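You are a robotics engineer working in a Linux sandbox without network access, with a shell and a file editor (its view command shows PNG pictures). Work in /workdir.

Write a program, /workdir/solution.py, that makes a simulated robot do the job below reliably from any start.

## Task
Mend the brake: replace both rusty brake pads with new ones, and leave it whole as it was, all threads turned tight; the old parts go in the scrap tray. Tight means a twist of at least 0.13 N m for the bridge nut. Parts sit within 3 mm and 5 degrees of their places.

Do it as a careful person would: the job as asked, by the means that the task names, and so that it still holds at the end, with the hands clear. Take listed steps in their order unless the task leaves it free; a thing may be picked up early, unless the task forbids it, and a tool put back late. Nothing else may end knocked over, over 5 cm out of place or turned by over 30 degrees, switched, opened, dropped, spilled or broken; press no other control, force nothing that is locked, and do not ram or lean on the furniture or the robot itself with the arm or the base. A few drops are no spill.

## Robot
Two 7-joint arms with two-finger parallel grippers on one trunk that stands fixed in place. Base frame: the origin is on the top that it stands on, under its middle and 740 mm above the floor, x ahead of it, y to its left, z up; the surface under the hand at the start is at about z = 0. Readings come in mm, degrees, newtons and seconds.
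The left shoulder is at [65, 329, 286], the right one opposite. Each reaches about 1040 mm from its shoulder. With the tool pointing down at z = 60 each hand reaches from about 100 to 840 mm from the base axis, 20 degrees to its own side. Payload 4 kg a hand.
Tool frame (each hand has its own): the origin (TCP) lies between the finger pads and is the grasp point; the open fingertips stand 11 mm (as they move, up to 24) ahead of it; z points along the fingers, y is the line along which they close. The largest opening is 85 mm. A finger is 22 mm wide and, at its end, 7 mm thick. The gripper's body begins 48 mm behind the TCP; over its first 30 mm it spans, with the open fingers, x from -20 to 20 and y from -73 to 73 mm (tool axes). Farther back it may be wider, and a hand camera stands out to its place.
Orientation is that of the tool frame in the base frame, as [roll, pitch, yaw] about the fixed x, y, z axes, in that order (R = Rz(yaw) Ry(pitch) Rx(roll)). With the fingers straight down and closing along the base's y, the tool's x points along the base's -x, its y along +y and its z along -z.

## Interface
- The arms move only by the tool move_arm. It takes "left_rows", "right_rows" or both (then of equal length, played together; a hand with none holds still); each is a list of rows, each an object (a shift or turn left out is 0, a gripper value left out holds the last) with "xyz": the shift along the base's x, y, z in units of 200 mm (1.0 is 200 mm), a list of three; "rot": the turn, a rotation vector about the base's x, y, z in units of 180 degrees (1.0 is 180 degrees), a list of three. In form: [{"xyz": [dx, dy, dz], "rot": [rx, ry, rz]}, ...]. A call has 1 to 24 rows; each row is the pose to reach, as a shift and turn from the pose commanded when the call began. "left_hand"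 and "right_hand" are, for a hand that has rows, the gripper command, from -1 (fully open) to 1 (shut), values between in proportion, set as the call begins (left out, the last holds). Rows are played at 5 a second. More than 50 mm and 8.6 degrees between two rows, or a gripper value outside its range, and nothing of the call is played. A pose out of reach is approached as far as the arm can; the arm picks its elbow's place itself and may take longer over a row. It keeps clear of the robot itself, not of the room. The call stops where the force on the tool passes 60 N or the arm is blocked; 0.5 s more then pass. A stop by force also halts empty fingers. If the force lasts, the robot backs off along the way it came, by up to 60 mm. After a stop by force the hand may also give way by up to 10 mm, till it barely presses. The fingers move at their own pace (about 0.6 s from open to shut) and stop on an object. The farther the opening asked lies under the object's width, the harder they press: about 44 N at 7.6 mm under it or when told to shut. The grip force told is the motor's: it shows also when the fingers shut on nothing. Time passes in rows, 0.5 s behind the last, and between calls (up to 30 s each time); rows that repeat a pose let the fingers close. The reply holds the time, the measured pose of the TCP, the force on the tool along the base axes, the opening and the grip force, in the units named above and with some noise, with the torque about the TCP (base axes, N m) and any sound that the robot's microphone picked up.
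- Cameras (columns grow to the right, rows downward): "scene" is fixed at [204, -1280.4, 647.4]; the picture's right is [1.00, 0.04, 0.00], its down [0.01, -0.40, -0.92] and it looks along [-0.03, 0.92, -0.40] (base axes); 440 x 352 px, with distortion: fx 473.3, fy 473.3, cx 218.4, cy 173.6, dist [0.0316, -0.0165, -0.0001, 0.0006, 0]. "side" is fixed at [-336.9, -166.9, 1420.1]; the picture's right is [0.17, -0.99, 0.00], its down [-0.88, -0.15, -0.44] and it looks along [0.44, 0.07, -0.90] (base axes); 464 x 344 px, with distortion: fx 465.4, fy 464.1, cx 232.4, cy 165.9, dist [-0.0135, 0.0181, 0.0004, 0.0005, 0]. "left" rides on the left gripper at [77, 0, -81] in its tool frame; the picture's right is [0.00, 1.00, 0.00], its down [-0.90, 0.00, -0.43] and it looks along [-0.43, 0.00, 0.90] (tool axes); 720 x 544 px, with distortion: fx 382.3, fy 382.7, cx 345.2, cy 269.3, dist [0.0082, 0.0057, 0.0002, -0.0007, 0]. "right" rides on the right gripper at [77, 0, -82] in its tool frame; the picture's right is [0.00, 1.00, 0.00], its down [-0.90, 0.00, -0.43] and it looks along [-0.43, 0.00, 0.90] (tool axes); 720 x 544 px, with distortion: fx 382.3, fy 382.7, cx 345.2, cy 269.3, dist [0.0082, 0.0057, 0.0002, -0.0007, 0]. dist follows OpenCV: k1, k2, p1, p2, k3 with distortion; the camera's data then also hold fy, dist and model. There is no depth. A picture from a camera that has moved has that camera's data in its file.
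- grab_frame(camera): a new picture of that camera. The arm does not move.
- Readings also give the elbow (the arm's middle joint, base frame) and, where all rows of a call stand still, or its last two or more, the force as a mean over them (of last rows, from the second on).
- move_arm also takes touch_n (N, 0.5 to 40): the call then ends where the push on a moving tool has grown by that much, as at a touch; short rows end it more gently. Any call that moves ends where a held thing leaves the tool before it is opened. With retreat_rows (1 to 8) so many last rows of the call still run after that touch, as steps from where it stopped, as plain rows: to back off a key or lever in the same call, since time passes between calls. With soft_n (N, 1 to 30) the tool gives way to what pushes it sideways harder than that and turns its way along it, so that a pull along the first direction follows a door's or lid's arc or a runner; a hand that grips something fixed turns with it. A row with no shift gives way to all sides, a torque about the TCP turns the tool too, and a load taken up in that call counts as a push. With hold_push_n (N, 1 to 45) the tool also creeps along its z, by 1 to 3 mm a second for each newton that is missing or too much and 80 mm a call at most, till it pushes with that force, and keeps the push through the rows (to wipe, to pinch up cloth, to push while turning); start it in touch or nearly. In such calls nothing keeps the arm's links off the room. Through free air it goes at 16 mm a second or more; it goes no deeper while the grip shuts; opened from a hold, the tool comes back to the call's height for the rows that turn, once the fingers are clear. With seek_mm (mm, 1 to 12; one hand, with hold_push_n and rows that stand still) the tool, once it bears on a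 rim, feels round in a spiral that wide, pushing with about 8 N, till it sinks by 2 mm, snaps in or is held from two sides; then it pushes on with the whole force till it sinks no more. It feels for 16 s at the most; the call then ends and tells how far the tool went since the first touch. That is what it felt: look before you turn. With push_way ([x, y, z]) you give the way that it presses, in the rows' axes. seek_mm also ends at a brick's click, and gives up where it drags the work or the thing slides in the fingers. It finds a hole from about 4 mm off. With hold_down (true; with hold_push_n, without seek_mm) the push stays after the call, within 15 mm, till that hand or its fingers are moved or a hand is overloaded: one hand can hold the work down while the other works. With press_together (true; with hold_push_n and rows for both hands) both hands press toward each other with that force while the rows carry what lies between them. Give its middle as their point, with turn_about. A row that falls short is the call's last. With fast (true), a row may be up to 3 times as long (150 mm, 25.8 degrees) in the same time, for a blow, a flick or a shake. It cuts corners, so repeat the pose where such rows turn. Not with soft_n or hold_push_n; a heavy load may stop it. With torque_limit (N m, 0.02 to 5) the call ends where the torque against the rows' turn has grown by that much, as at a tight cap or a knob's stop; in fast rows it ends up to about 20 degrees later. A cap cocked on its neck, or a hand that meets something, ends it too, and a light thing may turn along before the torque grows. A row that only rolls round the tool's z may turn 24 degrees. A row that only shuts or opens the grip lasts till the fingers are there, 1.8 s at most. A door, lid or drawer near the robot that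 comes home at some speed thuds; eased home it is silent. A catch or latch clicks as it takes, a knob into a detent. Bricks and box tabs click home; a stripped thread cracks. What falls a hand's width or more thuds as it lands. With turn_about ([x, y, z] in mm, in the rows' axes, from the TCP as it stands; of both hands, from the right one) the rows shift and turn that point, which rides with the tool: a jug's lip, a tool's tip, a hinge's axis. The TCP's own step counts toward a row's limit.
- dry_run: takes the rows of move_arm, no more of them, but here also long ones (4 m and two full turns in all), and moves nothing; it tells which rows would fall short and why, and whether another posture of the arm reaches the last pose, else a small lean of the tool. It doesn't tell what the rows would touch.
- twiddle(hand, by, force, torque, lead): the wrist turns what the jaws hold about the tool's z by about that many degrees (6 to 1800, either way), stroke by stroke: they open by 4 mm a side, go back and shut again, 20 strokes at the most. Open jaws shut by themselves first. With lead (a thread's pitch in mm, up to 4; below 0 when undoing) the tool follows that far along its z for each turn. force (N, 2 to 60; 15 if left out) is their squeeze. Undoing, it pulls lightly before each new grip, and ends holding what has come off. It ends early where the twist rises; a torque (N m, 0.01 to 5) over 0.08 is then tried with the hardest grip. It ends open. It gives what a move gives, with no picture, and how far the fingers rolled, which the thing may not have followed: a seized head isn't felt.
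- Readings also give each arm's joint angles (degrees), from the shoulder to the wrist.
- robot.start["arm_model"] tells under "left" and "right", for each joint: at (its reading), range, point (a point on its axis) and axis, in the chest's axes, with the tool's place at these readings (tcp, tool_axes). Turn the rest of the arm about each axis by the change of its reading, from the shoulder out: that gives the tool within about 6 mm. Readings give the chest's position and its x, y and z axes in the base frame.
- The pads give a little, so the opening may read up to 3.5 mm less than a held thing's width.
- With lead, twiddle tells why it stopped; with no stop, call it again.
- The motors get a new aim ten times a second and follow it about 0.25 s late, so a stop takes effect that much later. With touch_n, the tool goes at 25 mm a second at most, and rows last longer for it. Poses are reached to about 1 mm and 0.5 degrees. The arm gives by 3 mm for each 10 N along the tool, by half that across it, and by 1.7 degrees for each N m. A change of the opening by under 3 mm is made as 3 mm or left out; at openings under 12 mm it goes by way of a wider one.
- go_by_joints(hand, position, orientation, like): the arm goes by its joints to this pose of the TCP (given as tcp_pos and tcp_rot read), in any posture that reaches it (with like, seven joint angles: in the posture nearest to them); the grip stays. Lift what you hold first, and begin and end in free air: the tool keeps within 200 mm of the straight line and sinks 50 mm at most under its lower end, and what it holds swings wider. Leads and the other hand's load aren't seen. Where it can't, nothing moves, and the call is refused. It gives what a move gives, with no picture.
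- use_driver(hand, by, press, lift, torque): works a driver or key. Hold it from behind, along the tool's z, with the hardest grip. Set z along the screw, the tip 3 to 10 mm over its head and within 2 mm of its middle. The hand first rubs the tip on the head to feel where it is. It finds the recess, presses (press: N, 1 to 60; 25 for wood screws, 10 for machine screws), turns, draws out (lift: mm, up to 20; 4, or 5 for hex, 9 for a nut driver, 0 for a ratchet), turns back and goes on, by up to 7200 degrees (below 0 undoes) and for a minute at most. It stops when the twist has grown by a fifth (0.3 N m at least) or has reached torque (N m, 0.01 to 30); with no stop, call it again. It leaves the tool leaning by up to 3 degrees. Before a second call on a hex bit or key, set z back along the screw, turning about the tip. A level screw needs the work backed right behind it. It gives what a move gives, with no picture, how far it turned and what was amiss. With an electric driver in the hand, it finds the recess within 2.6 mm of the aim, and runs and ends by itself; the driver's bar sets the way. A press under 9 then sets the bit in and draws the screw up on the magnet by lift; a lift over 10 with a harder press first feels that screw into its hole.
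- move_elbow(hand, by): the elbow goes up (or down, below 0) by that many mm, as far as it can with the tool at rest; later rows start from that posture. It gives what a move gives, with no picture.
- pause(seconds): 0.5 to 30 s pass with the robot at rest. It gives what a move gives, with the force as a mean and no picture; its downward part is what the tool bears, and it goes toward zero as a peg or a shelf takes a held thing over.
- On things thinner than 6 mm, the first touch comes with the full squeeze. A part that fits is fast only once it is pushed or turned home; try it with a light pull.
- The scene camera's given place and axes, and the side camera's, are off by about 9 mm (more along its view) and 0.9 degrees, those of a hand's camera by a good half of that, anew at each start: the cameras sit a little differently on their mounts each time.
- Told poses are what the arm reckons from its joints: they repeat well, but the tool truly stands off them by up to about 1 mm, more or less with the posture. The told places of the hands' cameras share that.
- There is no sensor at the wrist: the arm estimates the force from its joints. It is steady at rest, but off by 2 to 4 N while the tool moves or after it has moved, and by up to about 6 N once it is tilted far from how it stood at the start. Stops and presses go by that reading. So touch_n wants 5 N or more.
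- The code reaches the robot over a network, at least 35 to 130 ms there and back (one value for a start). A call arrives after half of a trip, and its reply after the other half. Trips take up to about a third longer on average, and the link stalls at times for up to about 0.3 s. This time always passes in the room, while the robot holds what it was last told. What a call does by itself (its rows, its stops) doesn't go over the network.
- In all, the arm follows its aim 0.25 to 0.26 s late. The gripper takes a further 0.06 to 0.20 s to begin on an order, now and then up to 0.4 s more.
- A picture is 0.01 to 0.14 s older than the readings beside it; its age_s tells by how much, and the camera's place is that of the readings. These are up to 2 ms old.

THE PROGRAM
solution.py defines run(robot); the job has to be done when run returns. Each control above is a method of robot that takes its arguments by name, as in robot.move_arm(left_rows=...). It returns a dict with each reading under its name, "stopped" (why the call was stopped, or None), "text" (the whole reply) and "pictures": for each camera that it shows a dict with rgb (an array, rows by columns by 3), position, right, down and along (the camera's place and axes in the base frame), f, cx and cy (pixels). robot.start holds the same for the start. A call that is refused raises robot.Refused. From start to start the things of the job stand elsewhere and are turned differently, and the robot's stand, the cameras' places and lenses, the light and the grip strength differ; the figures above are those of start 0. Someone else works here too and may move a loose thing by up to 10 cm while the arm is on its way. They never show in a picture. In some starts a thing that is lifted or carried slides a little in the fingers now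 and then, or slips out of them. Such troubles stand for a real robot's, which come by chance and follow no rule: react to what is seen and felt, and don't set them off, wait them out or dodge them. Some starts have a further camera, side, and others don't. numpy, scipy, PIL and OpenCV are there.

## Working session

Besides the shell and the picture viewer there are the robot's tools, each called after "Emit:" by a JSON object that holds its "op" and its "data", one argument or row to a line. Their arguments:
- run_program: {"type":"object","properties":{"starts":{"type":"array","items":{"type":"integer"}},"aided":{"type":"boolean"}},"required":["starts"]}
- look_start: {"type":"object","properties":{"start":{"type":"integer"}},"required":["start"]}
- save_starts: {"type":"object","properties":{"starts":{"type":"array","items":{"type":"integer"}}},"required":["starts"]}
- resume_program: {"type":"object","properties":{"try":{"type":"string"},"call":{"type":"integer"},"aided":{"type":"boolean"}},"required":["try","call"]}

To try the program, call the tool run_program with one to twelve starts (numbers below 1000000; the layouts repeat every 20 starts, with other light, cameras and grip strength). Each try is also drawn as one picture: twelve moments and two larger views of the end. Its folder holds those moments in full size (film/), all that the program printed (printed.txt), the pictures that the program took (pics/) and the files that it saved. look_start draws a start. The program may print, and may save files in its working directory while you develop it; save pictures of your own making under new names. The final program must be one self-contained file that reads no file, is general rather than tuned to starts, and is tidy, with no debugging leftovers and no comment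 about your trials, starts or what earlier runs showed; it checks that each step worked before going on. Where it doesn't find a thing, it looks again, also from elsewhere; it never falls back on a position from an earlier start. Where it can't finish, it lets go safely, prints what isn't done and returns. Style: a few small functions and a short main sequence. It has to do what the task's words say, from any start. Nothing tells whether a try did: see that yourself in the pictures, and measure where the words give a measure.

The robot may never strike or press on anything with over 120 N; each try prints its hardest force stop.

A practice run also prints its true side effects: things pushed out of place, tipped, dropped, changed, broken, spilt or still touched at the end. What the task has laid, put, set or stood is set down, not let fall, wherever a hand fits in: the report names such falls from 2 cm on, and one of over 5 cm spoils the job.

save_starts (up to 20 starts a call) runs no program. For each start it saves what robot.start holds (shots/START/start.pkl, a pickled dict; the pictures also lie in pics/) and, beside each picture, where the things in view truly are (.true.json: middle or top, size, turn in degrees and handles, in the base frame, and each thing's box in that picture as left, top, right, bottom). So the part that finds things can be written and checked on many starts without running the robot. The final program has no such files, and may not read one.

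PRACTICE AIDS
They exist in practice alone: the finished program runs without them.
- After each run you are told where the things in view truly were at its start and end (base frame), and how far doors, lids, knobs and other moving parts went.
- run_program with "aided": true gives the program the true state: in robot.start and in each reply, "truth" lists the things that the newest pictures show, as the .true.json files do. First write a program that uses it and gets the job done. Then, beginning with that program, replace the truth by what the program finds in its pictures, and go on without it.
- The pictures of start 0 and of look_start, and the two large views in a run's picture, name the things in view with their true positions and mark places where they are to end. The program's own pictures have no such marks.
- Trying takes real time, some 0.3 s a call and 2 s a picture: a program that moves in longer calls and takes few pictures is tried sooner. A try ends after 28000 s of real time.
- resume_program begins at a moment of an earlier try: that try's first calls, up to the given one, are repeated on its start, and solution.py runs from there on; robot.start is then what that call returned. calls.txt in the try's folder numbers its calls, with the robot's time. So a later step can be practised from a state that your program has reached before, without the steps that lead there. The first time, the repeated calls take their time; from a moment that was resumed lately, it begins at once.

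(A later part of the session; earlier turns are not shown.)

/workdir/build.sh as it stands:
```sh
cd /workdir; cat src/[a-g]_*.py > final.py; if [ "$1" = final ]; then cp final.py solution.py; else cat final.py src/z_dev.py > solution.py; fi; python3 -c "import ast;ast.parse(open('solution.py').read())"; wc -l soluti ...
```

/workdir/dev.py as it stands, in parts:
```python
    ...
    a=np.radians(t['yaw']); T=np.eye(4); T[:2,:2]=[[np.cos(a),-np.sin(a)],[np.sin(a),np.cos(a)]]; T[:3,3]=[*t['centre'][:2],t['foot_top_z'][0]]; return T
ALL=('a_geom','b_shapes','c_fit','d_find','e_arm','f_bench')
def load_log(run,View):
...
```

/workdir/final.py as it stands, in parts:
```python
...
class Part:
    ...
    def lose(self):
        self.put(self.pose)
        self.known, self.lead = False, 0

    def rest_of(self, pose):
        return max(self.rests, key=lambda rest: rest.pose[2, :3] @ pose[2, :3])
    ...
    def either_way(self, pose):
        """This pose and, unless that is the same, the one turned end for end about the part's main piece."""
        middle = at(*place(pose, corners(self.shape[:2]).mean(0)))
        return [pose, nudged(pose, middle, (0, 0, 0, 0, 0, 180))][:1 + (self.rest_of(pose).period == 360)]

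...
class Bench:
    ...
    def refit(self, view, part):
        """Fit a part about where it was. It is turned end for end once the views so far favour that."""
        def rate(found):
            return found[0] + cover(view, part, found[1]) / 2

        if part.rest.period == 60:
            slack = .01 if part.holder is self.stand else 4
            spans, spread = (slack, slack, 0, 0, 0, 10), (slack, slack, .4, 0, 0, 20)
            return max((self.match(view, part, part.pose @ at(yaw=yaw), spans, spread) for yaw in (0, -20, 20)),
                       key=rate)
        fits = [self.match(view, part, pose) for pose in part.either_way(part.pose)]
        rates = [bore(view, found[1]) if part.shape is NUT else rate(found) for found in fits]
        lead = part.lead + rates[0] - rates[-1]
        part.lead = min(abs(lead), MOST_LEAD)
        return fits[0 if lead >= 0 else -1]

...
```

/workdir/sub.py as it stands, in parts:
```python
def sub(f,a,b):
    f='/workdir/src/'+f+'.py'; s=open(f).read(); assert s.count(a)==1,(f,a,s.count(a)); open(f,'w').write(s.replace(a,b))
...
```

```bash
cd /workdir && cat src/g_job.py src/z_dev.py
```

```text
# ---------------------------------------------------------------- planning a move

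def survey(bench):
    bench.look_down(place(bench.stand.pose, (-120, 150, 0)), 420)


def free_spots(bench, part):
    """Three places behind the brake with room for a part and the hand, the best first."""
    taken = ~bench.bare | (bench.footprints(bench.others(part)) > 0)
    low, tall = (CELL * cv2.distanceTransform((~mask).astype(np.uint8), cv2.DIST_L2, 5)
                 for mask in (taken, bench.big_things()))
    line, rated = np.linspace((-.5, 0, 0), (.5, 0, 0), 15) * part.size, []
    for x, y in itertools.product(range(-350, 0, 10), range(100, 310, 10)):
        spot = bench.stand.pose @ at(x, y)
        under = tuple(cells(place(spot, line)).T)
        rated.append((3 * min(low[under].min(), 50) + min(tall[under].min(), 100) - np.hypot(x, y) / 20, spot))
    spots = []
    for _, spot in best(rated):
        if len(spots) < 3 and all(apart(spot, other) > 50 for other in spots):
            spots.append(spot)
    return spots


def laid_out(part, spots, lying):
    """Goals with their costs: the part lying in a given way on these spots, turned all round."""
    return [(15 * index, spot @ at(yaw=yaw) @ lying)
            for index, spot in enumerate(spots) for yaw in range(0, 360, 180 if part.long else 30)]


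def righted(part):
    """A fallen part stood up. A long one, which no hold can stand up, is tipped so far that it rolls over."""
    if part.upright or not part.long:
        return part.rests[0].pose
    tipped = moved((0, 0, 0, -40, 0, 0)) @ part.rest.pose
    return above(tipped, -place(tipped, corners(part.shape))[:, 2].min())


def hindrance(bench, part, hand, width, crowded):
    """How much is in the way of the hand in this pose; infinite if it meets the table, the wall or a known thing."""
    points = place(hand, hand_points(width + PLAY))
    if points[:, 2].min() < .5 or bench.meets_wall(hand):
        return np.inf
    column = np.vstack([points + (0, 0, rise) for rise in range(0, 121, 15)])
    column = column[column[:, 2] < 200]
    if any(other.meets(column) for other in bench.others(part)):
        return np.inf
    share = crowded[tuple(cells(points).T)].mean() * (hand[2, 3] < 50)
    return lean_of(hand) + lean_of(hand) ** 2 / 90 + 100 * (share > 0) + 200 * share


def efforts(bench, part, poses, grips):
    """How awkward it is to have the part in each of these poses, in each of these holds, with each arm."""
    crowded = bench.big_things() & ~bench.footprints([bench.stand, bench.tray]).astype(bool)
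    table = np.zeros((len(poses), len(grips), 2))
    for (i, pose), (k, hold) in itertools.product(enumerate(poses), enumerate(grips)):
        hand = pose @ hold.pose
        table[i, k] = [arm.strain(hand) + arm.strain(arm.clear(hand)) + .65 * hold.width for arm in bench.arms]
        if table[i, k].min() < np.inf:
            table[i, k] += hindrance(bench, part, hand, hold.width, crowded)
    return table


def choose(bench, part, goals, detour=None):
    """The least awkward hold and goal that an arm can carry out. That arm is put to work.

    If a detour's cost is given, the goal may also be a free spot from which the goals are easier to reach.
    """
    held = bench.arm.load
    grips = [Hold(inv(part.offset), bench.arm.opening)] if held else part.holds
    stops = [] if detour is None else laid_out(part, free_spots(bench, part), part.rest.pose)
    costs, poses = zip(*goals, *stops)
    ends = efforts(bench, part, poses, grips) + np.array(costs)[:, None, None]
    for stop in ends[len(goals):]:
        stop += detour + (stop + ends[:len(goals)].min(0)).min()
    totals = ends + efforts(bench, part, [part.pose], grips) + (0, 40 * (bench.arm is bench.arms[0]))
    for index in np.argsort(totals.min((0, 1))):
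        arm, table = bench.arms[index], totals[..., index]
        if table.min() < np.inf and (arm is bench.arm or not held):
            bench.use(arm)
            for hold, goal in ranked(table, grips, poses)[:50]:
                start, load = part.pose @ hold.pose, place(inv(hold.pose), corners(part.shape))
                if bench.can_go(arm.route(arm.pose, start) + arm.route(start, goal @ hold.pose, load)):
                    return hold, goal
    raise Trouble(f'no arm finds a way to move the {part.name}')


def ranked(table, grips, poses):
    """The holds and goals in the order of their costs, with no more than eight goals for a hold."""
    pairs = [(-table[i, k], hold, poses[i]) for k, hold in enumerate(grips) for i in table[:, k].argsort()[:8]]
    return [(hold, pose) for rating, hold, pose in best(pairs) if rating > -np.inf]


# ---------------------------------------------------------------- handling parts

def take(bench, part, hold):
    """Feel the way down to a part, looking again as it comes nearer, and shut the fingers on it."""
    arm, short = bench.arm, hold.pose @ at(z=-25)
    arm.travel(above(part.pose @ short, 85), hold.width + PLAY)
    for height, lower in ((83, 15), (13, 0)):
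        bench.track(arm.look(), part)
        arm.go(above(part.pose @ short, height))
        if arm.feel_to((part.pose @ short)[2, 3] + lower, 10, 5) > 3:
            break
    else:
        goal = part.pose @ hold.pose
        if arm.feel_to(goal[2, 3], 10, 5, goal[:3, 2]) < 2:
            arm.go(goal)
            if abs(arm.grip(0) - hold.width) < min(2.5, hold.width * .7):
                return
    part.lose()
    raise Trouble(f'the fingers did not shut squarely on the {part.name}')


def release(arm, part):
    arm.load = None
    part.put(part.pose)
    arm.grip(arm.opening + PLAY)
    back = arm.pose @ at(z=-20)
    arm.go(back, above(back, 30))


def lift(bench, part):
    """Draw a part straight up till it is clear of everything, and see how it hangs."""
    arm, height = bench.arm, max(25, part.depth + 12) if part.pose[2, 3] > 100 else 25
    part.put(part.pose, arm)
    arm.load = part
    if arm.feel_to(arm.pose[2, 3] + height, 15, 5) > 3:
        release(arm, part)
        part.lose()
        raise Trouble(f'the {part.name} does not come free')
    arm.go(arm.clear(arm.pose, arm.load_points))
    bench.track_load(arm.look())


def set_down(bench, part, goal):
    arm = bench.arm
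    arm.travel(above(goal @ inv(part.offset), 60))
    view = arm.look()
    bench.track_load(view)
    holder = bench.tray if bench.in_tray(part, goal) else None
    if holder:
        bench.track(view, holder)
    target = goal @ inv(part.offset)
    arm.go(above(target, 22))
    arm.feel_to(target[2, 3] - 6, 5)
    if arm.pose[2, 3] > target[2, 3] + 19:
        raise Trouble(f'something is in the way of the {part.name}')
    release(arm, part)
    part.put(goal, holder)
    part.seat = None
    if part.level:
        bench.track(arm.look(), part)
    else:
        part.lose()


def move(bench, part, goals, detour=None):
    hold, goal = choose(bench, part, goals, detour)
    take(bench, part, hold)
    lift(bench, part)
    set_down(bench, part, goal)


def put_away(bench, part):
    """Set the part in the fingers down on a free spot."""
    set_down(bench, part, choose(bench, part, laid_out(part, free_spots(bench, part), part.rest.pose))[1])


def fetch(bench, part, seat):
    """Take a part up, ready for a seat. If need be, first stand it up or move it to a better place."""
    seats = [(0, goal) for goal in part.turns(bench.stand.pose @ seat)]
    for _ in range(5):
        bench.find(part)
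        ready = part.upright and part.level
        if not ready:
            survey(bench)
        goals = seats if ready else laid_out(part, free_spots(bench, part), righted(part))
        unsure = part.shape is NUT and not part.upright and part.lead < .15
        hold, goal = choose(bench, part, goals, -1000 if unsure else 100)
        take(bench, part, hold)
        lift(bench, part)
        if goal[2, 3] > 100:
            return hold, inv(bench.stand.pose) @ goal
        set_down(bench, part, goal)
    raise Trouble(f'the {part.name} cannot be brought to its seat')


def aim(bench, part):
    """Hold a part straight over its seat, going by how both lie in the picture."""
    arm = bench.arm
    for gap, look in ((22, True), (5, True), (3, False), (3, False)):
        arm.travel(above(bench.stand.pose @ part.seat @ inv(part.offset), part.depth + gap))
        if look:
            view = arm.look()
            bench.track(view, bench.stand)
            bench.track_load(view)


def insert(bench, part, seat):
    """Lower a held part into its seat on the brake, feeling round for it if it bears on a rim."""
    arm, play, part.seat = bench.arm, np.clip(part.depth / 7, 2.5, 6), seat
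    for _ in range(3):
        aim(bench, part)
        home = (bench.stand.pose @ seat @ inv(part.offset))[2, 3]
        arm.feel_to(home - play - 2, 6)
        if arm.pose[2, 3] > home + play:
            arm.shift(hold=2, hold_push_n=8, seek_mm=3, push_way=[0, 0, -1])
            arm.feel_to(home - play - 2, 6)
        if arm.pose[2, 3] < home + play:
            return
        arm.feel_to(home + part.depth + 12, 15)
    raise Trouble(f'the {part.name} does not go into its seat')


# ---------------------------------------------------------------- turning the nuts

PITCH, STROKE = 1.25, 240
TIGHT = .13


def follow(bench, nut, hold):
    """Note how the nut in the fingers stands on its stud."""
    pose = inv(bench.stand.pose) @ bench.arm.pose @ inv(hold.pose)
    nut.put(bench.stand.pose @ pose, bench.stand)
    nut.seat = at(nut.seat[0, 3], 0, min(pose[2, 3], NUT_FREE), yaw_of(pose))


def comes_away(arm):
    """Whether the nut in the fingers follows a light pull."""
    arm.shift(hold=2)
    before = arm.read('force')[2]
    arm.shift(3.5, hold=2)
    if before - arm.read('force')[2] < 4.5:
        return True
    arm.shift(-3.5)
    return False


def regrip(arm, hold, turn, rise=0):
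    arm.shift(rise, turn, wait=4, opening=hold.width + PLAY)
    if arm.grip(0) < hold.width - 2:
        raise Trouble('the nut is gone from between the fingers')


def unscrew(bench, nut, hold):
    arm = bench.arm
    for _ in range(14):
        if arm.shift(PITCH * STROKE / 360, STROKE):
            raise Trouble('the nut does not turn')
        follow(bench, nut, hold)
        if nut.pose[2, 3] > NUT_FREE + .3 and comes_away(arm):
            return follow(bench, nut, hold)
        regrip(arm, hold, -STROKE)
    raise Trouble('the nut does not come off')


def tighten(arm, hold):
    """Turn on in small steps till the wrist feels well over the twist asked for."""
    arm.shift(hold=5, opening=hold.width + PLAY)
    arm.shift(hold=2)
    idle, twists = arm.read('wrist_torque')[2], [0]
    arm.grip(0)
    for _ in range(6):
        arm.shift(turn=-3)
        twists.append(arm.read('wrist_torque')[2] - idle)
        if min(twists[-2:]) > 2 * TIGHT:
            return True
    return False


def screw_on(bench, nut, hold):
    arm = bench.arm
    start, slide = heading_of(arm.pose), (inv(nut.offset) - hold.pose)[2, 3]
    arm.load = None
    bench.seat(nut, nut.seat)
    arm.shift(-1)
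    for stroke in range(14):
        tight = arm.shift(-PITCH * STROKE / 360, -STROKE, torque_limit=.3) and tighten(arm, hold)
        if stroke:
            follow(bench, nut, hold)
        if tight and stroke < 7:
            raise Trouble('the nut jams before it is home')
        if tight:
            return
        if stroke == 1 and comes_away(arm):
            raise Trouble('the nut does not take the thread')
        regrip(arm, hold, 60 * min(5, (start - heading_of(arm.pose) + 30) % 360 // 60), -slide * (stroke == 0))
    raise Trouble('the nut does not come tight')


# ---------------------------------------------------------------- the job

def park(bench, part):
    """Take a part off the brake and lay it behind it."""
    bench.find(part)
    if part.pose[2, 3] > 100:
        survey(bench)
        move(bench, part, laid_out(part, free_spots(bench, part), part.rest.pose))


def remove_nut(bench, nut):
    bench.find(nut)
    if nut.holder is not bench.stand:
        return park(bench, nut)
    arm = bench.arms[0]
    bench.use(arm)
    survey(bench)
    hold = min(nut.rest.holds[:6], key=lambda hold: abs(arm.twist(nut.pose @ hold.pose) + STROKE / 2))
    take(bench, nut, hold)
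    unscrew(bench, nut, hold)
    lift(bench, nut)
    put_away(bench, nut)


def scrap(bench, pad):
    bench.find(bench.tray)
    bench.find(pad)
    if not bench.in_tray(pad, pad.pose):
        goals = []
        for spot in (bench.tray.pose @ at(x, y, 4) for x in (-35, 35) for y in (-22, 22)):
            cost = 4 * max(0, 65 - min(apart(spot, p.pose) for p in bench.others(pad) if p is not bench.tray))
            goals += [(cost, spot @ at(yaw=yaw) @ rest.pose) for yaw in (0, 180) for rest in (pad.rest, pad.rests[0])]
        move(bench, pad, goals, 200)
    if not bench.in_tray(pad, pad.pose):
        raise Trouble('the rusty pad is not yet in the tray')


def mount(bench, part, seat):
    """Put a part in its seat. If it then doesn't look right, it is taken from there and put in once more."""
    first_time = part.holder is not bench.stand
    _, seat = fetch(bench, part, seat)
    insert(bench, part, seat)
    release(bench.arm, part)
    bench.seat(part, seat)
    if first_time and not bench.sits(bench.arm.look(), part):
        raise Trouble(f'the {part.name} does not seem to sit in its seat')


def mount_nut(bench, nut, x):
    remove_nut(bench, nut)
    bench.use(bench.arms[0])
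    hold, _ = fetch(bench, nut, at(x, 0, NUT_FREE))
    arm, stud = bench.arm, bench.stand.pose @ at(x)
    insert(bench, nut, at(x, 0, NUT_FREE, arm.bearing(stud) + STROKE / 2 - heading_of(stud @ hold.pose)))
    screw_on(bench, nut, hold)
    release(arm, nut)
    bench.seat(nut, nut.seat)


def get_clear(bench):
    """Let go of what isn't carried, rise, and lay down what is."""
    arm = bench.arm
    if not arm.load:
        arm.grip(max(arm.opening, 8) + PLAY)
    arm.feel_to(max(arm.pose[2, 3], 280), 20, 10)
    arm.unwind()
    if bench.stand.offset is not None:
        bench.find(bench.stand)
    if arm.load:
        survey(bench)
        put_away(bench, arm.load)


def attempt(bench, step, *args):
    """Do a step, starting it afresh after each trouble. Tells whether it got done."""
    for tries in range(8):
        try:
            if tries:
                get_clear(bench)
            step(bench, *args)
            return True
        except Trouble as trouble:
            print(trouble)
            if isinstance(trouble, Missing):
                break
    return False


def run(robot):
    bench = Bench(robot)
    steps = [('find the brake', Bench.use, bench.arms[0]),
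             *[(f'find the {part.name}', Bench.find, part) for part in (*bench.new_pads, bench.tray)],
             *[('take off a nut', remove_nut, nut) for nut in bench.nuts],
             ('take off the bridge', park, bench.bridge), ('take off the clip', park, bench.clip),
             *[('scrap a rusty pad', scrap, pad) for pad in bench.old_pads],
             *[('put in a new pad', mount, pad, seat) for pad, seat in zip(bench.new_pads, PAD_SEATS)],
             ('put on the clip', mount, bench.clip, CLIP_SEAT), ('put on the bridge', mount, bench.bridge, BRIDGE_SEAT),
             *[('screw on a nut', mount_nut, nut, x) for nut, x in zip(bench.nuts, STUDS)]]
    while steps and attempt(bench, *steps[0][1:]):
        steps.pop(0)
    attempt(bench, get_clear)
    print('not done: ' + ', '.join(step[0] for step in steps) if steps else 'the brake is mended')


# ======== development logging only
import pickle as _pk, time as _tm, traceback as _tb, sys as _sys
_DROP = 0
_TEST = 'nut'
_LOG = dict(views=[], fits=[], events=[])
_ST = dict(truth=None, t=0, n=0, drop=None)
_F = open('trace.txt', 'w')
_print = print
def _say(*a): _print(f"{_ST['t']:.0f} #{_ST['n']}", *a, file=_F, flush=True)
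def print(*a):
    _say('**', *a); _TEST or _print(f"{_ST['t']:.0f}", *a)
_NAMES = {'brake': 'brake stand', 'bridge': 'black caliper bridge', 'clip': 'pad retainer clip', 'rusty pad': 'rusty brake pad', 'new pad': 'new brake pad'}
def _ri(part, pose): return [r is part.rest_of(pose) for r in part.rests].index(True)
def _err(part, pose):
    L = [t for t in _ST['truth'] or [] if t['name'] == _NAMES.get(part.name, part.name)]
    if not L or pose is None: return ''
    pts = corners(part.shape); c = place(pose, (pts.min(0) + pts.max(0)) / 2)
    t = min(L, key=lambda t: norm(np.array(t['centre']) - c)); k = _ri(part, pose)
    return f"err {np.round(c - t['centre'], 1)} " + (f"rest{k}" if k else f"{wrap(yaw_of(pose) - t['yaw'] - 30 * (part.shape is NUT), part.rests[0].period):.1f}") + (f" TILT {t['tilt']}" if t['tilt'] > 1 else '')
def _rel(b, pose): return np.round((inv(b.stand.pose) @ pose)[:3, 3]).astype(int)
class _Rob:
    def __init__(s, r): s.r = r; s.start = r.start; s.Refused = r.Refused
    def __getattr__(s, k):
        def f(**kw):
            try: r = getattr(s.r, k)(**kw)
            except s.r.Refused as e:
                _say('REFUSED', k, e); raise
            _ST['n'] += 1
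            if r.get('truth') is not None: _ST['truth'] = r['truth']; _watch(r['truth'])
            if 't' in r: _ST['t'] = r['t']
            extra = [l for l in r['text'].split('\n') if not l.startswith(('left_', 'right_', 't:', 'chest', 'left j', 'right j')) and 'as was asked' not in l and 'so far' not in l]
            if k != 'grab_frame' and extra and 'every row' not in extra[0]: _say('  dry' if k == 'dry_run' else '  !!', ' | '.join(extra).replace('the commanded pose is now the measured one', '')[:200])
            _LOG['events'].append(dict(n=_ST['n'], k=k, kw={a: (b if 'rows' not in a else (len(b), b[-1])) for a, b in kw.items()}, r={a: b for a, b in r.items() if a not in ('pictures', 'truth', 'text')}))
            if k == 'grab_frame': _ST['pic'] = {a: b for a, b in r['pictures'][kw['camera']].items() if a != 'rgb'}
            return r
        return f
def _wrap(cls, name, after):
    old = globals()[name] if cls is None else getattr(cls, name)
    def new(*a, **k):
        r = old(*a, **k); after(r, *a, **k); return r
    new.__name__ = name
    if cls is None: globals()[name] = new
    else: setattr(cls, name, new)
def _look(v, arm):
    b = _ST['bench']; v.n = _ST['n']; _ST['qs'] = {}
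    _LOG['views'].append(dict(n=v.n, side=arm.side, T=arm.pose, w=arm.opening, mount=arm.mount, cam=_ST['pic'], truth=_ST['truth'], t=_ST['t'], tag=_ST.get('step'),
        parts=[(p.known, None if p.offset is None else p.pose, 'stand' if p.holder is b.stand else 'arm' if p.holder else None) for p in b.parts]))
_wrap(Arm, 'look', _look)
_wrap(Bench, '__init__', lambda r, b, rob: _ST.update(bench=b))
_wrap(Bench, 'match', lambda r, b, view, part, *a, **k: _ST['qs'].setdefault(part.name, []).append(round(r[0], 2)))
def _q(part): return f"q{max(_ST['qs'].get(part.name, [0])):.2f}"
_track = Bench.track
def _tr(b, view, part):
    try: _track(b, view, part)
    finally: _say(f"  fit {part.name} z{view.tool[2,3]:.0f}", _q(part), f'lead {part.lead:.2f}', _err(part, part.pose))
Bench.track = _tr
_wrap(Bench, 'sits', lambda r, b, v, part: _say('  sits', part.name, r, _ST['qs'][part.name], _err(part, part.pose)))
_wrap(Bench, 'search', lambda r, b, v, part, near, reach, *a: reach > 200 and _say(f"  search {part.name} at {_rel(b, v.tool) if b.stand.offset is not None else ''}", [(round(s, 2), _err(part, p)[4:]) for s, p in r[:2]]))
_wrap(Bench, 'measure', lambda r, b, part, near: _say(f"measure {part.name} {r[0]:.2f} tilt {part.tilt(r[1]):.0f}", _rel(b, r[1]), _err(part, r[1])))
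_wrap(Bench, 'calibrate', lambda r, b: _say('calibrated', b.arm.side, np.round(step_of(b.arm.mount), 2), _err(b.stand, b.stand.pose)))
_wrap(None, 'choose', lambda r, b, part, *a, **k: _say('choose', b.arm.side, part.name, f'w{r[0].width:.0f} rest{_ri(part, part.pose)}>{_ri(part, r[1])} lean {lean_of(part.pose @ r[0].pose):.0f}>{lean_of(r[1] @ r[0].pose):.0f}', 'twist', round(b.arm.twist(part.pose @ r[0].pose)), round(b.arm.twist(r[1] @ r[0].pose)), _rel(b, part.pose), _rel(b, r[1]), f'cpu {_tm.process_time():.0f}'))
def _took(r, b, part, *a):
    _say('  took', part.name, b.arm.opening, b.arm.read('force')); _ST['drop'] = None
    if _ST['rng'].random() < _DROP: _ST['drop'] = _ST['rng'].uniform(25, 260)
    if _ST.get('armed') and part.upright: _ST['armed'] = False; _ST['drop'] = _ST['rng'].uniform(45, 240)
_wrap(None, 'take', _took)
_wrap(None, 'insert', lambda r, b, part, *a: _say('inserted', part.name, round(part.pose[2, 3], 1), b.arm.read('force')))
_wrap(None, 'tighten', lambda r, arm, *a: _say('  tighten', r, arm.read('wrist_torque')[2], arm.pose[2, 3]))
_load = Bench.track_load
def _tl(b, v):
    p = b.arm.load; before = p.offset; _load(b, v)
    _say('  load', p.name, _q(p), np.round(step_of(inv(before) @ p.offset), 1), _err(p, p.pose))
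Bench.track_load = _tl
_SEEN = {}
def _watch(T):
    for t in T:
        if t['name'] in ('brake stand', 'scrap tray', 'slotted pad block', 'black spin-on filter', 'caliper paint can', 'brake leaflet'):
            if t['name'] in _SEEN and norm(np.subtract(_SEEN[t['name']], t['centre'])) > 4: _say('MOVED', t['name'], _SEEN[t['name']], t['centre'], t['yaw'])
            _SEEN[t['name']] = t['centre']
_play = Arm.play
def _pl(arm, steps, opening=None, **limits):
    if arm.load and _ST['drop'] is not None and opening is None:
        way = np.cumsum(norm(np.diff([np.zeros(3)] + [s[:3] for s in steps], axis=0), axis=1))
        if way[-1] > _ST['drop'] and 'hold_push_n' not in limits:
            k = int(np.searchsorted(way, _ST['drop'])); _ST['drop'] = None; part, arm.load = arm.load, None; w = arm.opening
            _play(arm, steps[:k + 1], **limits); _say('INJECTED DROP', part.name, _rel(_ST['bench'], part.pose))
            ahead = [s - steps[k] for s in steps[k + 1:k + 3]] or [np.zeros(6)]
            _play(arm, ahead + ahead[-1:], w + 10); part.lose(); _play(arm, [np.zeros(6)], 0)
            raise Trouble(f'the {part.name} was dropped for the test')
        _ST['drop'] -= way[-1]
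    return _play(arm, steps, opening, **limits)
Arm.play = _pl
_attempt, _run = attempt, run
def attempt(bench, step, *args):
    _ST['step'] = step.__name__ + ' ' + getattr(args[0], 'name', '') if args else step.__name__
    _say('=====', _ST['step'], f'cpu {_tm.process_time():.0f}'); return _attempt(bench, step, *args)
def _loose(b, nut, seat):
    hold, s = fetch(b, nut, seat); insert(b, nut, s); release(b.arm, nut); b.seat(nut, s)
def _test(rob):
    b = Bench(rob); out = []
    def do(drop, step, *a):
        _ST['armed'] = drop; t = _ST['t']; ok = attempt(b, step, *a)
        if drop or not ok: out.append(f"{step.__name__[:5]}@{t:.0f}+{_ST['t'] - t:.0f}" + ' FAIL' * (not ok))
        if not ok: raise Trouble('stuck')
    try:
        do(0, Bench.use, b.arms[0]); do(0, Bench.find, b.tray); do(0, remove_nut, b.nuts[0])
        if _TEST == 'nut':
            for i in range(5): do(1, _loose, b.nuts[0], at(STUDS[i % 2 * 0], 0, NUT_FREE)); do(1, park, b.nuts[0])
            do(0, _loose, b.nuts[0], at(STUDS[0], 0, NUT_FREE))
        else: do(0, remove_nut, b.nuts[1])
        if _TEST == 'bar':
            for i in range(2): do(1, park, b.bridge); do(1, mount, b.bridge, BRIDGE_SEAT)
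            do(0, park, b.bridge)
            for i in range(4): do(1, park, b.clip); do(1, mount, b.clip, CLIP_SEAT)
        if _TEST == 'pad':
            for p in b.new_pads: do(0, Bench.find, p)
            do(0, park, b.bridge); do(0, park, b.clip)
            for p, s in zip(b.old_pads, PAD_SEATS): do(1, scrap, p); do(0, mount, p, s); do(1, scrap, p)
            for p, s in zip(b.new_pads, PAD_SEATS): do(1, mount, p, s)
    except Trouble: pass
    _print(' '.join(out))
def run(robot):
    np.set_printoptions(suppress=True, linewidth=200, legacy='1.25') if np.__version__ >= '2' else np.set_printoptions(suppress=True, linewidth=200)
    _ST['rng'] = np.random.default_rng(int(robot.start['pictures']['left']['rgb'].sum()))
    try: (_test if _TEST else _run)(_Rob(robot))
    except Exception: _say(_tb.format_exc()); _print(_tb.format_exc()[-600:])
    finally: _pk.dump(_LOG, open('log.pkl', 'wb'))
```

```bash
cd /workdir && cat sub.py tr.sh && python3 - <<'E'
from sub import *
sub('f_bench', "for pose in part.either_way(part.pose)]\n        rates", "for pose in part.either_way(part.pose)[:1 + part.movable]]\n        rates")
sub('b_shapes', "self.known, self.lead = False, 0\n\n    def rest_of", "self.known, self.lead = False, .05\n\n    def rest_of")
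E
sh build.sh
```

```text
def sub(f,a,b):
    f='/workdir/src/'+f+'.py'; s=open(f).read(); assert s.count(a)==1,(f,a,s.count(a)); open(f,'w').write(s.replace(a,b))
def block(f,a,b,new):
    f='/workdir/src/'+f+'.py'; s=open(f).read(); i=s.index(a); j=s.index(b,i+1); open(f,'w').write(s[:i]+new+s[j:])
# tr.sh RUN from to  : trace between two sim times
awk -v a=$2 -v b=$3 '$1>=a && $1<=b' /workdir/runs/$1/trace.txt | grep -vE "  fit brake|  dry |search .* \[\]$|q0.00 " | cut -c1-${4:-165}
1509 solution.py
```

Emit:
{"op": "run_program", "data": {
  "starts": [18,21,3,13],
  "aided": true
}}

```text
start 18: the program ran to its end; ended at 2384 s after 1781 calls; force stops 0; side effects: none; picture: runs/019_start18/film.png
truly, at the start (base frame, mm): new brake pad middle [107.0, -132.0, 42.0], turned -118.0 degrees; new brake pad middle [156.0, -158.0, 42.0], turned -118.0 degrees; pad retainer clip middle [200.0, 50.0, 164.0], turned -90.0 degrees; black caliper bridge middle [200.0, 50.0, 162.0], turned -90.0 degrees; bridge nut middle [200.0, 97.0, 180.0], turned -90.0 degrees; bridge nut middle [200.0, 3.0, 180.0], turned -90.0 degrees; rusty brake pad middle [188.0, 50.0, 145.0], turned -90.0 degrees; rusty brake pad middle [212.0, 50.0, 145.0], turned 90.0 degrees; scrap top [210.0, 320.0, 4.0], turned -90.0 degrees; brake stand middle [205.0, 50.0, 90.0], turned -90.0 degrees; black spin-on filter middle [550.0, 470.0, 41.0], turned -90.0 degrees; caliper paint can middle [530.0, 600.0, 63.0], turned -90.0 degrees; brake leaflet middle [484.0, -292.0, 133.0], turned -90.0 degrees; slotted pad block middle [132.0, -145.0, 11.0], turned -118.0 degrees; scrap tray middle [210.0, 320.0, 18.0], turned -90.0 degrees
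truly, at the end (base frame, mm): new brake pad middle [107.0, -132.0, 42.0], turned -118.0 degrees; new brake pad middle [156.0, -158.0, 42.0], turned -118.0 degrees; pad retainer clip middle [200.0, 50.0, 164.0], turned -90.0 degrees; black caliper bridge middle [200.0, 50.0, 162.0], turned -90.0 degrees; bridge nut middle [384.0, 127.0, 12.0], turned -61.0 degrees; bridge nut middle [200.0, 3.0, 180.0], turned -90.0 degrees; rusty brake pad middle [188.0, 50.0, 145.0], turned -90.0 degrees; rusty brake pad middle [212.0, 50.0, 145.0], turned 90.0 degrees; scrap top [210.0, 320.0, 4.0], turned -90.0 degrees; brake stand middle [205.0, 50.0, 90.0], turned -90.0 degrees; scrap tray middle [210.0, 320.0, 18.0], turned -90.0 degrees; slotted pad block middle [132.0, -145.0, 11.0], turned -118.0 degrees; black spin-on filter middle [550.0, 470.0, 41.0], turned -90.0 degrees; brake leaflet middle [484.0, -292.0, 133.0], turned -90.0 degrees
_loos@186+319 park@506+132 _loos@637+104 park@740+370 _loos@1110+76 park@1186+41 _loos@1227+1156 FAIL

start 21: the program ran to its end; ended at 1559 s after 1152 calls; force stops 0; side effects: none; picture: runs/019_start21/film.png
truly, at the start (base frame, mm): new brake pad middle [228.0, -332.0, 42.0], turned -112.0 degrees; new brake pad middle [280.0, -353.0, 42.0], turned -112.0 degrees; pad retainer clip middle [150.0, -100.0, 164.0], turned -90.0 degrees; black caliper bridge middle [150.0, -100.0, 162.0], turned -90.0 degrees; bridge nut middle [150.0, -53.0, 180.0], turned -90.0 degrees; bridge nut middle [150.0, -147.0, 180.0], turned -90.0 degrees; rusty brake pad middle [138.0, -100.0, 145.0], turned -90.0 degrees; rusty brake pad middle [162.0, -100.0, 145.0], turned 90.0 degrees; scrap top [160.0, 170.0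, 4.0], turned -90.0 degrees; brake leaflet middle [463.0, -495.0, 133.0], turned -89.0 degrees; brake stand middle [155.0, -100.0, 90.0], turned -90.0 degrees
truly, at the end (base frame, mm): new brake pad middle [228.0, -332.0, 42.0], turned -112.0 degrees; new brake pad middle [280.0, -353.0, 42.0], turned -112.0 degrees; pad retainer clip middle [149.0, -100.0, 164.0], turned -90.0 degrees; black caliper bridge middle [149.0, -100.0, 162.0], turned -90.0 degrees; bridge nut middle [241.0, -30.0, 9.0], turned 42.0 degrees; bridge nut middle [150.0, -147.0, 180.0], turned -90.0 degrees; rusty brake pad middle [138.0, -100.0, 145.0], turned -90.0 degrees; rusty brake pad middle [161.0, -100.0, 145.0], turned 90.0 degrees; scrap top [160.0, 170.0, 4.0], turned -90.0 degrees; brake stand middle [154.0, -100.0, 90.0], turned -90.0 degrees
_loos@175+174 park@349+54 _loos@402+246 park@649+43 _loos@692+247 park@939+89 _loos@1029+138 park@1167+41 _loos@1208+242 park@1450+41 _loos@1491+68 FAIL

start 3: the program ran to its end; ended at 1632 s after 1653 calls; force stops 0; side effects: none; picture: runs/019_start3/film.png
truly, at the start (base frame, mm): new brake pad middle [182.0, -244.0, 42.0], turned -103.0 degrees; new brake pad middle [237.0, -256.0, 42.0], turned -103.0 degrees; pad retainer clip middle [200.0, 50.0, 164.0], turned -90.0 degrees; black caliper bridge middle [200.0, 50.0, 162.0], turned -90.0 degrees; bridge nut middle [200.0, 97.0, 180.0], turned -90.0 degrees; bridge nut middle [200.0, 3.0, 180.0], turned -90.0 degrees; rusty brake pad middle [188.0, 50.0, 145.0], turned -90.0 degrees; rusty brake pad middle [212.0, 50.0, 145.0], turned 90.0 degrees; scrap top [210.0, 320.0, 4.0], turned -90.0 degrees; brake stand middle [205.0, 50.0,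 90.0], turned -90.0 degrees; brake leaflet middle [481.0, -252.0, 133.0], turned -90.0 degrees; scrap tray middle [210.0, 320.0, 18.0], turned -90.0 degrees; slotted pad block middle [210.0, -250.0, 11.0], turned -103.0 degrees; black spin-on filter middle [550.0, 470.0, 41.0], turned -90.0 degrees
truly, at the end (base frame, mm): new brake pad middle [182.0, -244.0, 42.0], turned -103.0 degrees; new brake pad middle [237.0, -256.0, 42.0], turned -103.0 degrees; pad retainer clip middle [191.0, 45.0, 164.0], turned -86.0 degrees; black caliper bridge middle [191.0, 45.0, 162.0], turned -86.0 degrees; bridge nut middle [188.0, 92.0, 187.0], turned 46.0 degrees; bridge nut middle [195.0, -2.0, 180.0], turned -86.0 degrees; rusty brake pad middle [180.0, 44.0, 145.0], turned -86.0 degrees; rusty brake pad middle [203.0, 46.0, 145.0], turned 94.0 degrees; scrap top [210.0, 320.0, 4.0], turned -90.0 degrees; brake stand middle [196.0, 45.0, 90.0], turned -86.0 degrees; scrap tray middle [210.0, 320.0, 18.0], turned -90.0 degrees; slotted pad block middle [210.0, -250.0, 11.0], turned -103.0 degrees
_loos@184+123 park@306+564 _loos@871+761 FAIL

start 13: the program ran to its end; ended at 599 s after 442 calls; force stops 0; side effects: none; picture: runs/019_start13/film.png
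truly, at the start (base frame, mm): new brake pad middle [180.0, -322.0, 42.0], turned -111.0 degrees; new brake pad middle [232.0, -343.0, 42.0], turned -111.0 degrees; pad retainer clip middle [150.0, -100.0, 164.0], turned -90.0 degrees; black caliper bridge middle [150.0, -100.0, 162.0], turned -90.0 degrees; bridge nut middle [150.0, -53.0, 180.0], turned -90.0 degrees; bridge nut middle [150.0, -147.0, 180.0], turned -90.0 degrees; rusty brake pad middle [138.0, -100.0, 145.0], turned -90.0 degrees; rusty brake pad middle [162.0, -100.0, 145.0], turned 90.0 degrees; scrap top [160.0, 170.0, 4.0], turned -90.0 degrees; brake leaflet middle [435.0, -503.0, 133.0], turned -85.0 degrees; slotted pad block middle [206.0, -333.0, 11.0], turned -111.0 degrees; brake stand middle [155.0, -100.0, 90.0], turned -90.0 degrees
truly, at the end (base frame, mm): new brake pad middle [180.0, -322.0, 42.0], turned -111.0 degrees; new brake pad middle [232.0, -343.0, 42.0], turned -111.0 degrees; pad retainer clip middle [149.0, -100.0, 164.0], turned -90.0 degrees; black caliper bridge middle [149.0, -100.0, 162.0], turned -90.0 degrees; bridge nut middle [250.0, -72.0, 12.0], turned 14.0 degrees; bridge nut middle [150.0, -147.0, 180.0], turned -90.0 degrees; rusty brake pad middle [138.0, -100.0, 145.0], turned -90.0 degrees; rusty brake pad middle [161.0, -100.0, 145.0], turned 90.0 degrees; scrap top [160.0, 170.0, 4.0], turned -90.0 degrees
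_loos@175+89 park@265+77 _loos@342+176 park@518+54 _loos@571+27 FAIL
```

```bash
cd /workdir && sh tr.sh 019_start13 500 600 | tail -50; echo; sh tr.sh 019_start21 1485 1560 | tail -50
```

```text
503 #357   took bridge nut 16.8 [-2.2  0.2  1.2]
507 #360   load bridge nut q0.53 [ 0.  -0.   0.6  0.   0.   0. ] err [-0.5 -0.4  1.4] 0.0
509 #362   load bridge nut q0.52 [-0.   0.  -0.4  0.   0.   0. ] err [-0.2 -0.5  1.8] -0.2
510 #364   load bridge nut q0.47 [ 0. -0.  0.  0.  0.  0.] err [-0.1 -0.   0.4] -0.6
515 #368 inserted bridge nut 176.0 [-1.1  0.9  0.6]
518 #370 ===== park bridge nut cpu 33
523 #375 choose left bridge nut w17 rest0>0 lean 0>0 twist -13 -2 [-47   0 176] [-10 180   0] cpu 34
526 #377   fit bridge nut z312 q0.73 lead 0.40 err [-0.1  0.6  0.8] 3.2
530 #380   fit bridge nut z243 q0.59 lead 0.40 err [0.2 0.3 0.6] -0.1
536 #385   took bridge nut 16.8 [-1.   0.2  1.2]
538 #388   load bridge nut q0.48 [-0.  -0.  -0.1  0.  -0.  -0. ] err [-0.   0.5 -0.5] -0.1
540 #389 INJECTED DROP bridge nut [-38  46 234]
541 #390   !! heard: thud
542 #391 ** the bridge nut was dropped for the test
551 #399   search bridge nut at [-19 135 399] [(1.13, '[230.1 402.3  -1.4] 24.0'), (1.13, '[232.2 414.7  -5. ] rest1')]
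557 #405 measure bridge nut 0.48 tilt 0 [-457  327    8] err [233.  439.2  -3.4] rest1
560 #411 measure bridge nut 0.51 tilt 0 [-459  333    0] err [231.7 431.4   0. ] 6.0
566 #414   search bridge nut at [ 69  73 401] [(1.08, '[ 1.7 -0.9 -3.9] rest1'), (0.96, '[-50.9  23.9  -0.8] 15.8')]
571 #420 measure bridge nut 1.20 tilt 0 [-28 101   0] err [0.  0.8 0. ] -3.8
571 #420 ===== _loose bridge nut cpu 40
571 #420 ** no arm finds a way to move the bridge nut
579 #424 ** no arm finds a way to move the bridge nut
582 #427 ** no arm finds a way to move the bridge nut
586 #430 ** no arm finds a way to move the bridge nut
589 #433 ** no arm finds a way to move the bridge nut
592 #436 ** no arm finds a way to move the bridge nut
595 #439 ** no arm finds a way to move the bridge nut
598 #442 ** no arm finds a way to move the bridge nut

1486 #1101   search bridge nut at [-66 134 401] [(1.55, '[ 0.1  0.  -0.4] rest1 TILT 90'), (1.38, '[ 2.4 -2.6 -0.3] rest1 TILT 90')]
1491 #1107 measure bridge nut 1.41 tilt 0 [-60 100   9] err [ 0.4  0.1 -0.4] rest1 TILT 90
1491 #1107 ===== _loose bridge nut cpu 129
1494 #1110 ** no arm finds a way to move the bridge nut
1503 #1116 ** no arm finds a way to move the bridge nut
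1513 #1122 ** no arm finds a way to move the bridge nut
1522 #1128 ** no arm finds a way to move the bridge nut
1532 #1134 ** no arm finds a way to move the bridge nut
1541 #1140 ** no arm finds a way to move the bridge nut
1550 #1146 ** no arm finds a way to move the bridge nut
1559 #1152 ** no arm finds a way to move the bridge nut
```

```bash
cd /workdir && cat t19.py; cat t16.py | head -40; ls runs/019_start21 | head
```

```text
from dev import *
G=load_src(*ALL,'g_job'); inv=np.linalg.inv
def rebuild(run,n):
    L,V=load_log(run,G['View']); b=bench_at(G,V[n])
    for l in L['views']:
        if l['n']<=n and l['T'][2,3]>350 and l['tag']!='use ': b.chart(V[l['n']])
    b.arms=[]
    for side,sg in (('left',1),('right',-1)):
        a=G['Arm'].__new__(G['Arm']); a.side=side; a.sign=sg; a.shoulder=np.array([65,sg*329,286.]); a.load=None; b.arms.append(a)
    b.arm=b.arms[0]; return b
if __name__=='__main__':
    run,n,k=sys.argv[1].split(':'); b=rebuild(run,int(n)); part=b.parts[PI[k]]
    crowded=b.big_things()&~b.footprints([b.stand,b.tray]).astype(bool); spots=G['free_spots'](b,part)
    print('part',(inv(b.stand.pose)@part.pose)[:3,3],'axis',(inv(b.stand.pose)@part.pose)[:3,2],[(inv(b.stand.pose)@s)[:2,3] for s in spots])
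    for h in part.rest.holds:
        s=part.pose@h.pose; f=G['hindrance'](b,part,s,h.width,crowded)
        ends=sorted((G['hindrance'](b,part,g@h.pose,h.width,crowded)+c+b.arm.strain(g@h.pose)+b.arm.strain(b.arm.clear(g@h.pose)),round(G['lean_of'](g@h.pose))) for c,g in G['laid_out'](part,spots,G['righted'](part)))
        print(h.width,round(G['lean_of'](s)),'first',round(f,0),[round(a.strain(s),0) for a in b.arms],'end',np.round(ends[0]))
    im=np.dstack([b.bare*90,b.bare*90+crowded*0,crowded*200]).astype(np.uint8)
    cv2.circle(im,tuple(int(c) for c in G['cells'](part.pose[:3,3])[::-1]),3,(0,255,255),1)
    cv2.imwrite('v/o.png',cv2.resize(im[::-1,::-1],None,fx=3,fy=3,interpolation=0))
from dev import *
G=load_src(*ALL); ims=[]
for a in sys.argv[1:]:
    run,n,k=a.split(':'); L,V=load_log(run,G['View']); v=V[int(n)]; b=bench_at(G,v); part=b.parts[PI[k]]
    ims.append(cv2.resize(draw(v,[(part.shape,part.pose)],S=1),(320,320)))
    for pose in part.either_way(part.pose):
        q,p=b.match(v,part,pose); c=G['cover'](v,part,p); print(a,round(q,2),round(c,2),G['step_of'](np.linalg.inv(pose)@p))
        im=draw(v,[(part.shape,p)],320,S=3); cv2.putText(im,f"{n} {q:.2f} {c:.2f}",(3,14),0,.45,(0,255,255),1); ims.append(im)
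    ims.append(cv2.resize(np.dstack([(G['patches'](v,part.colour)[0]*255).astype(np.uint8)]*3),(320,320)))
sheet(ims,4)
calls.txt
film
film.png
log.pkl
pics
printed.txt
solution.py
trace.txt
```

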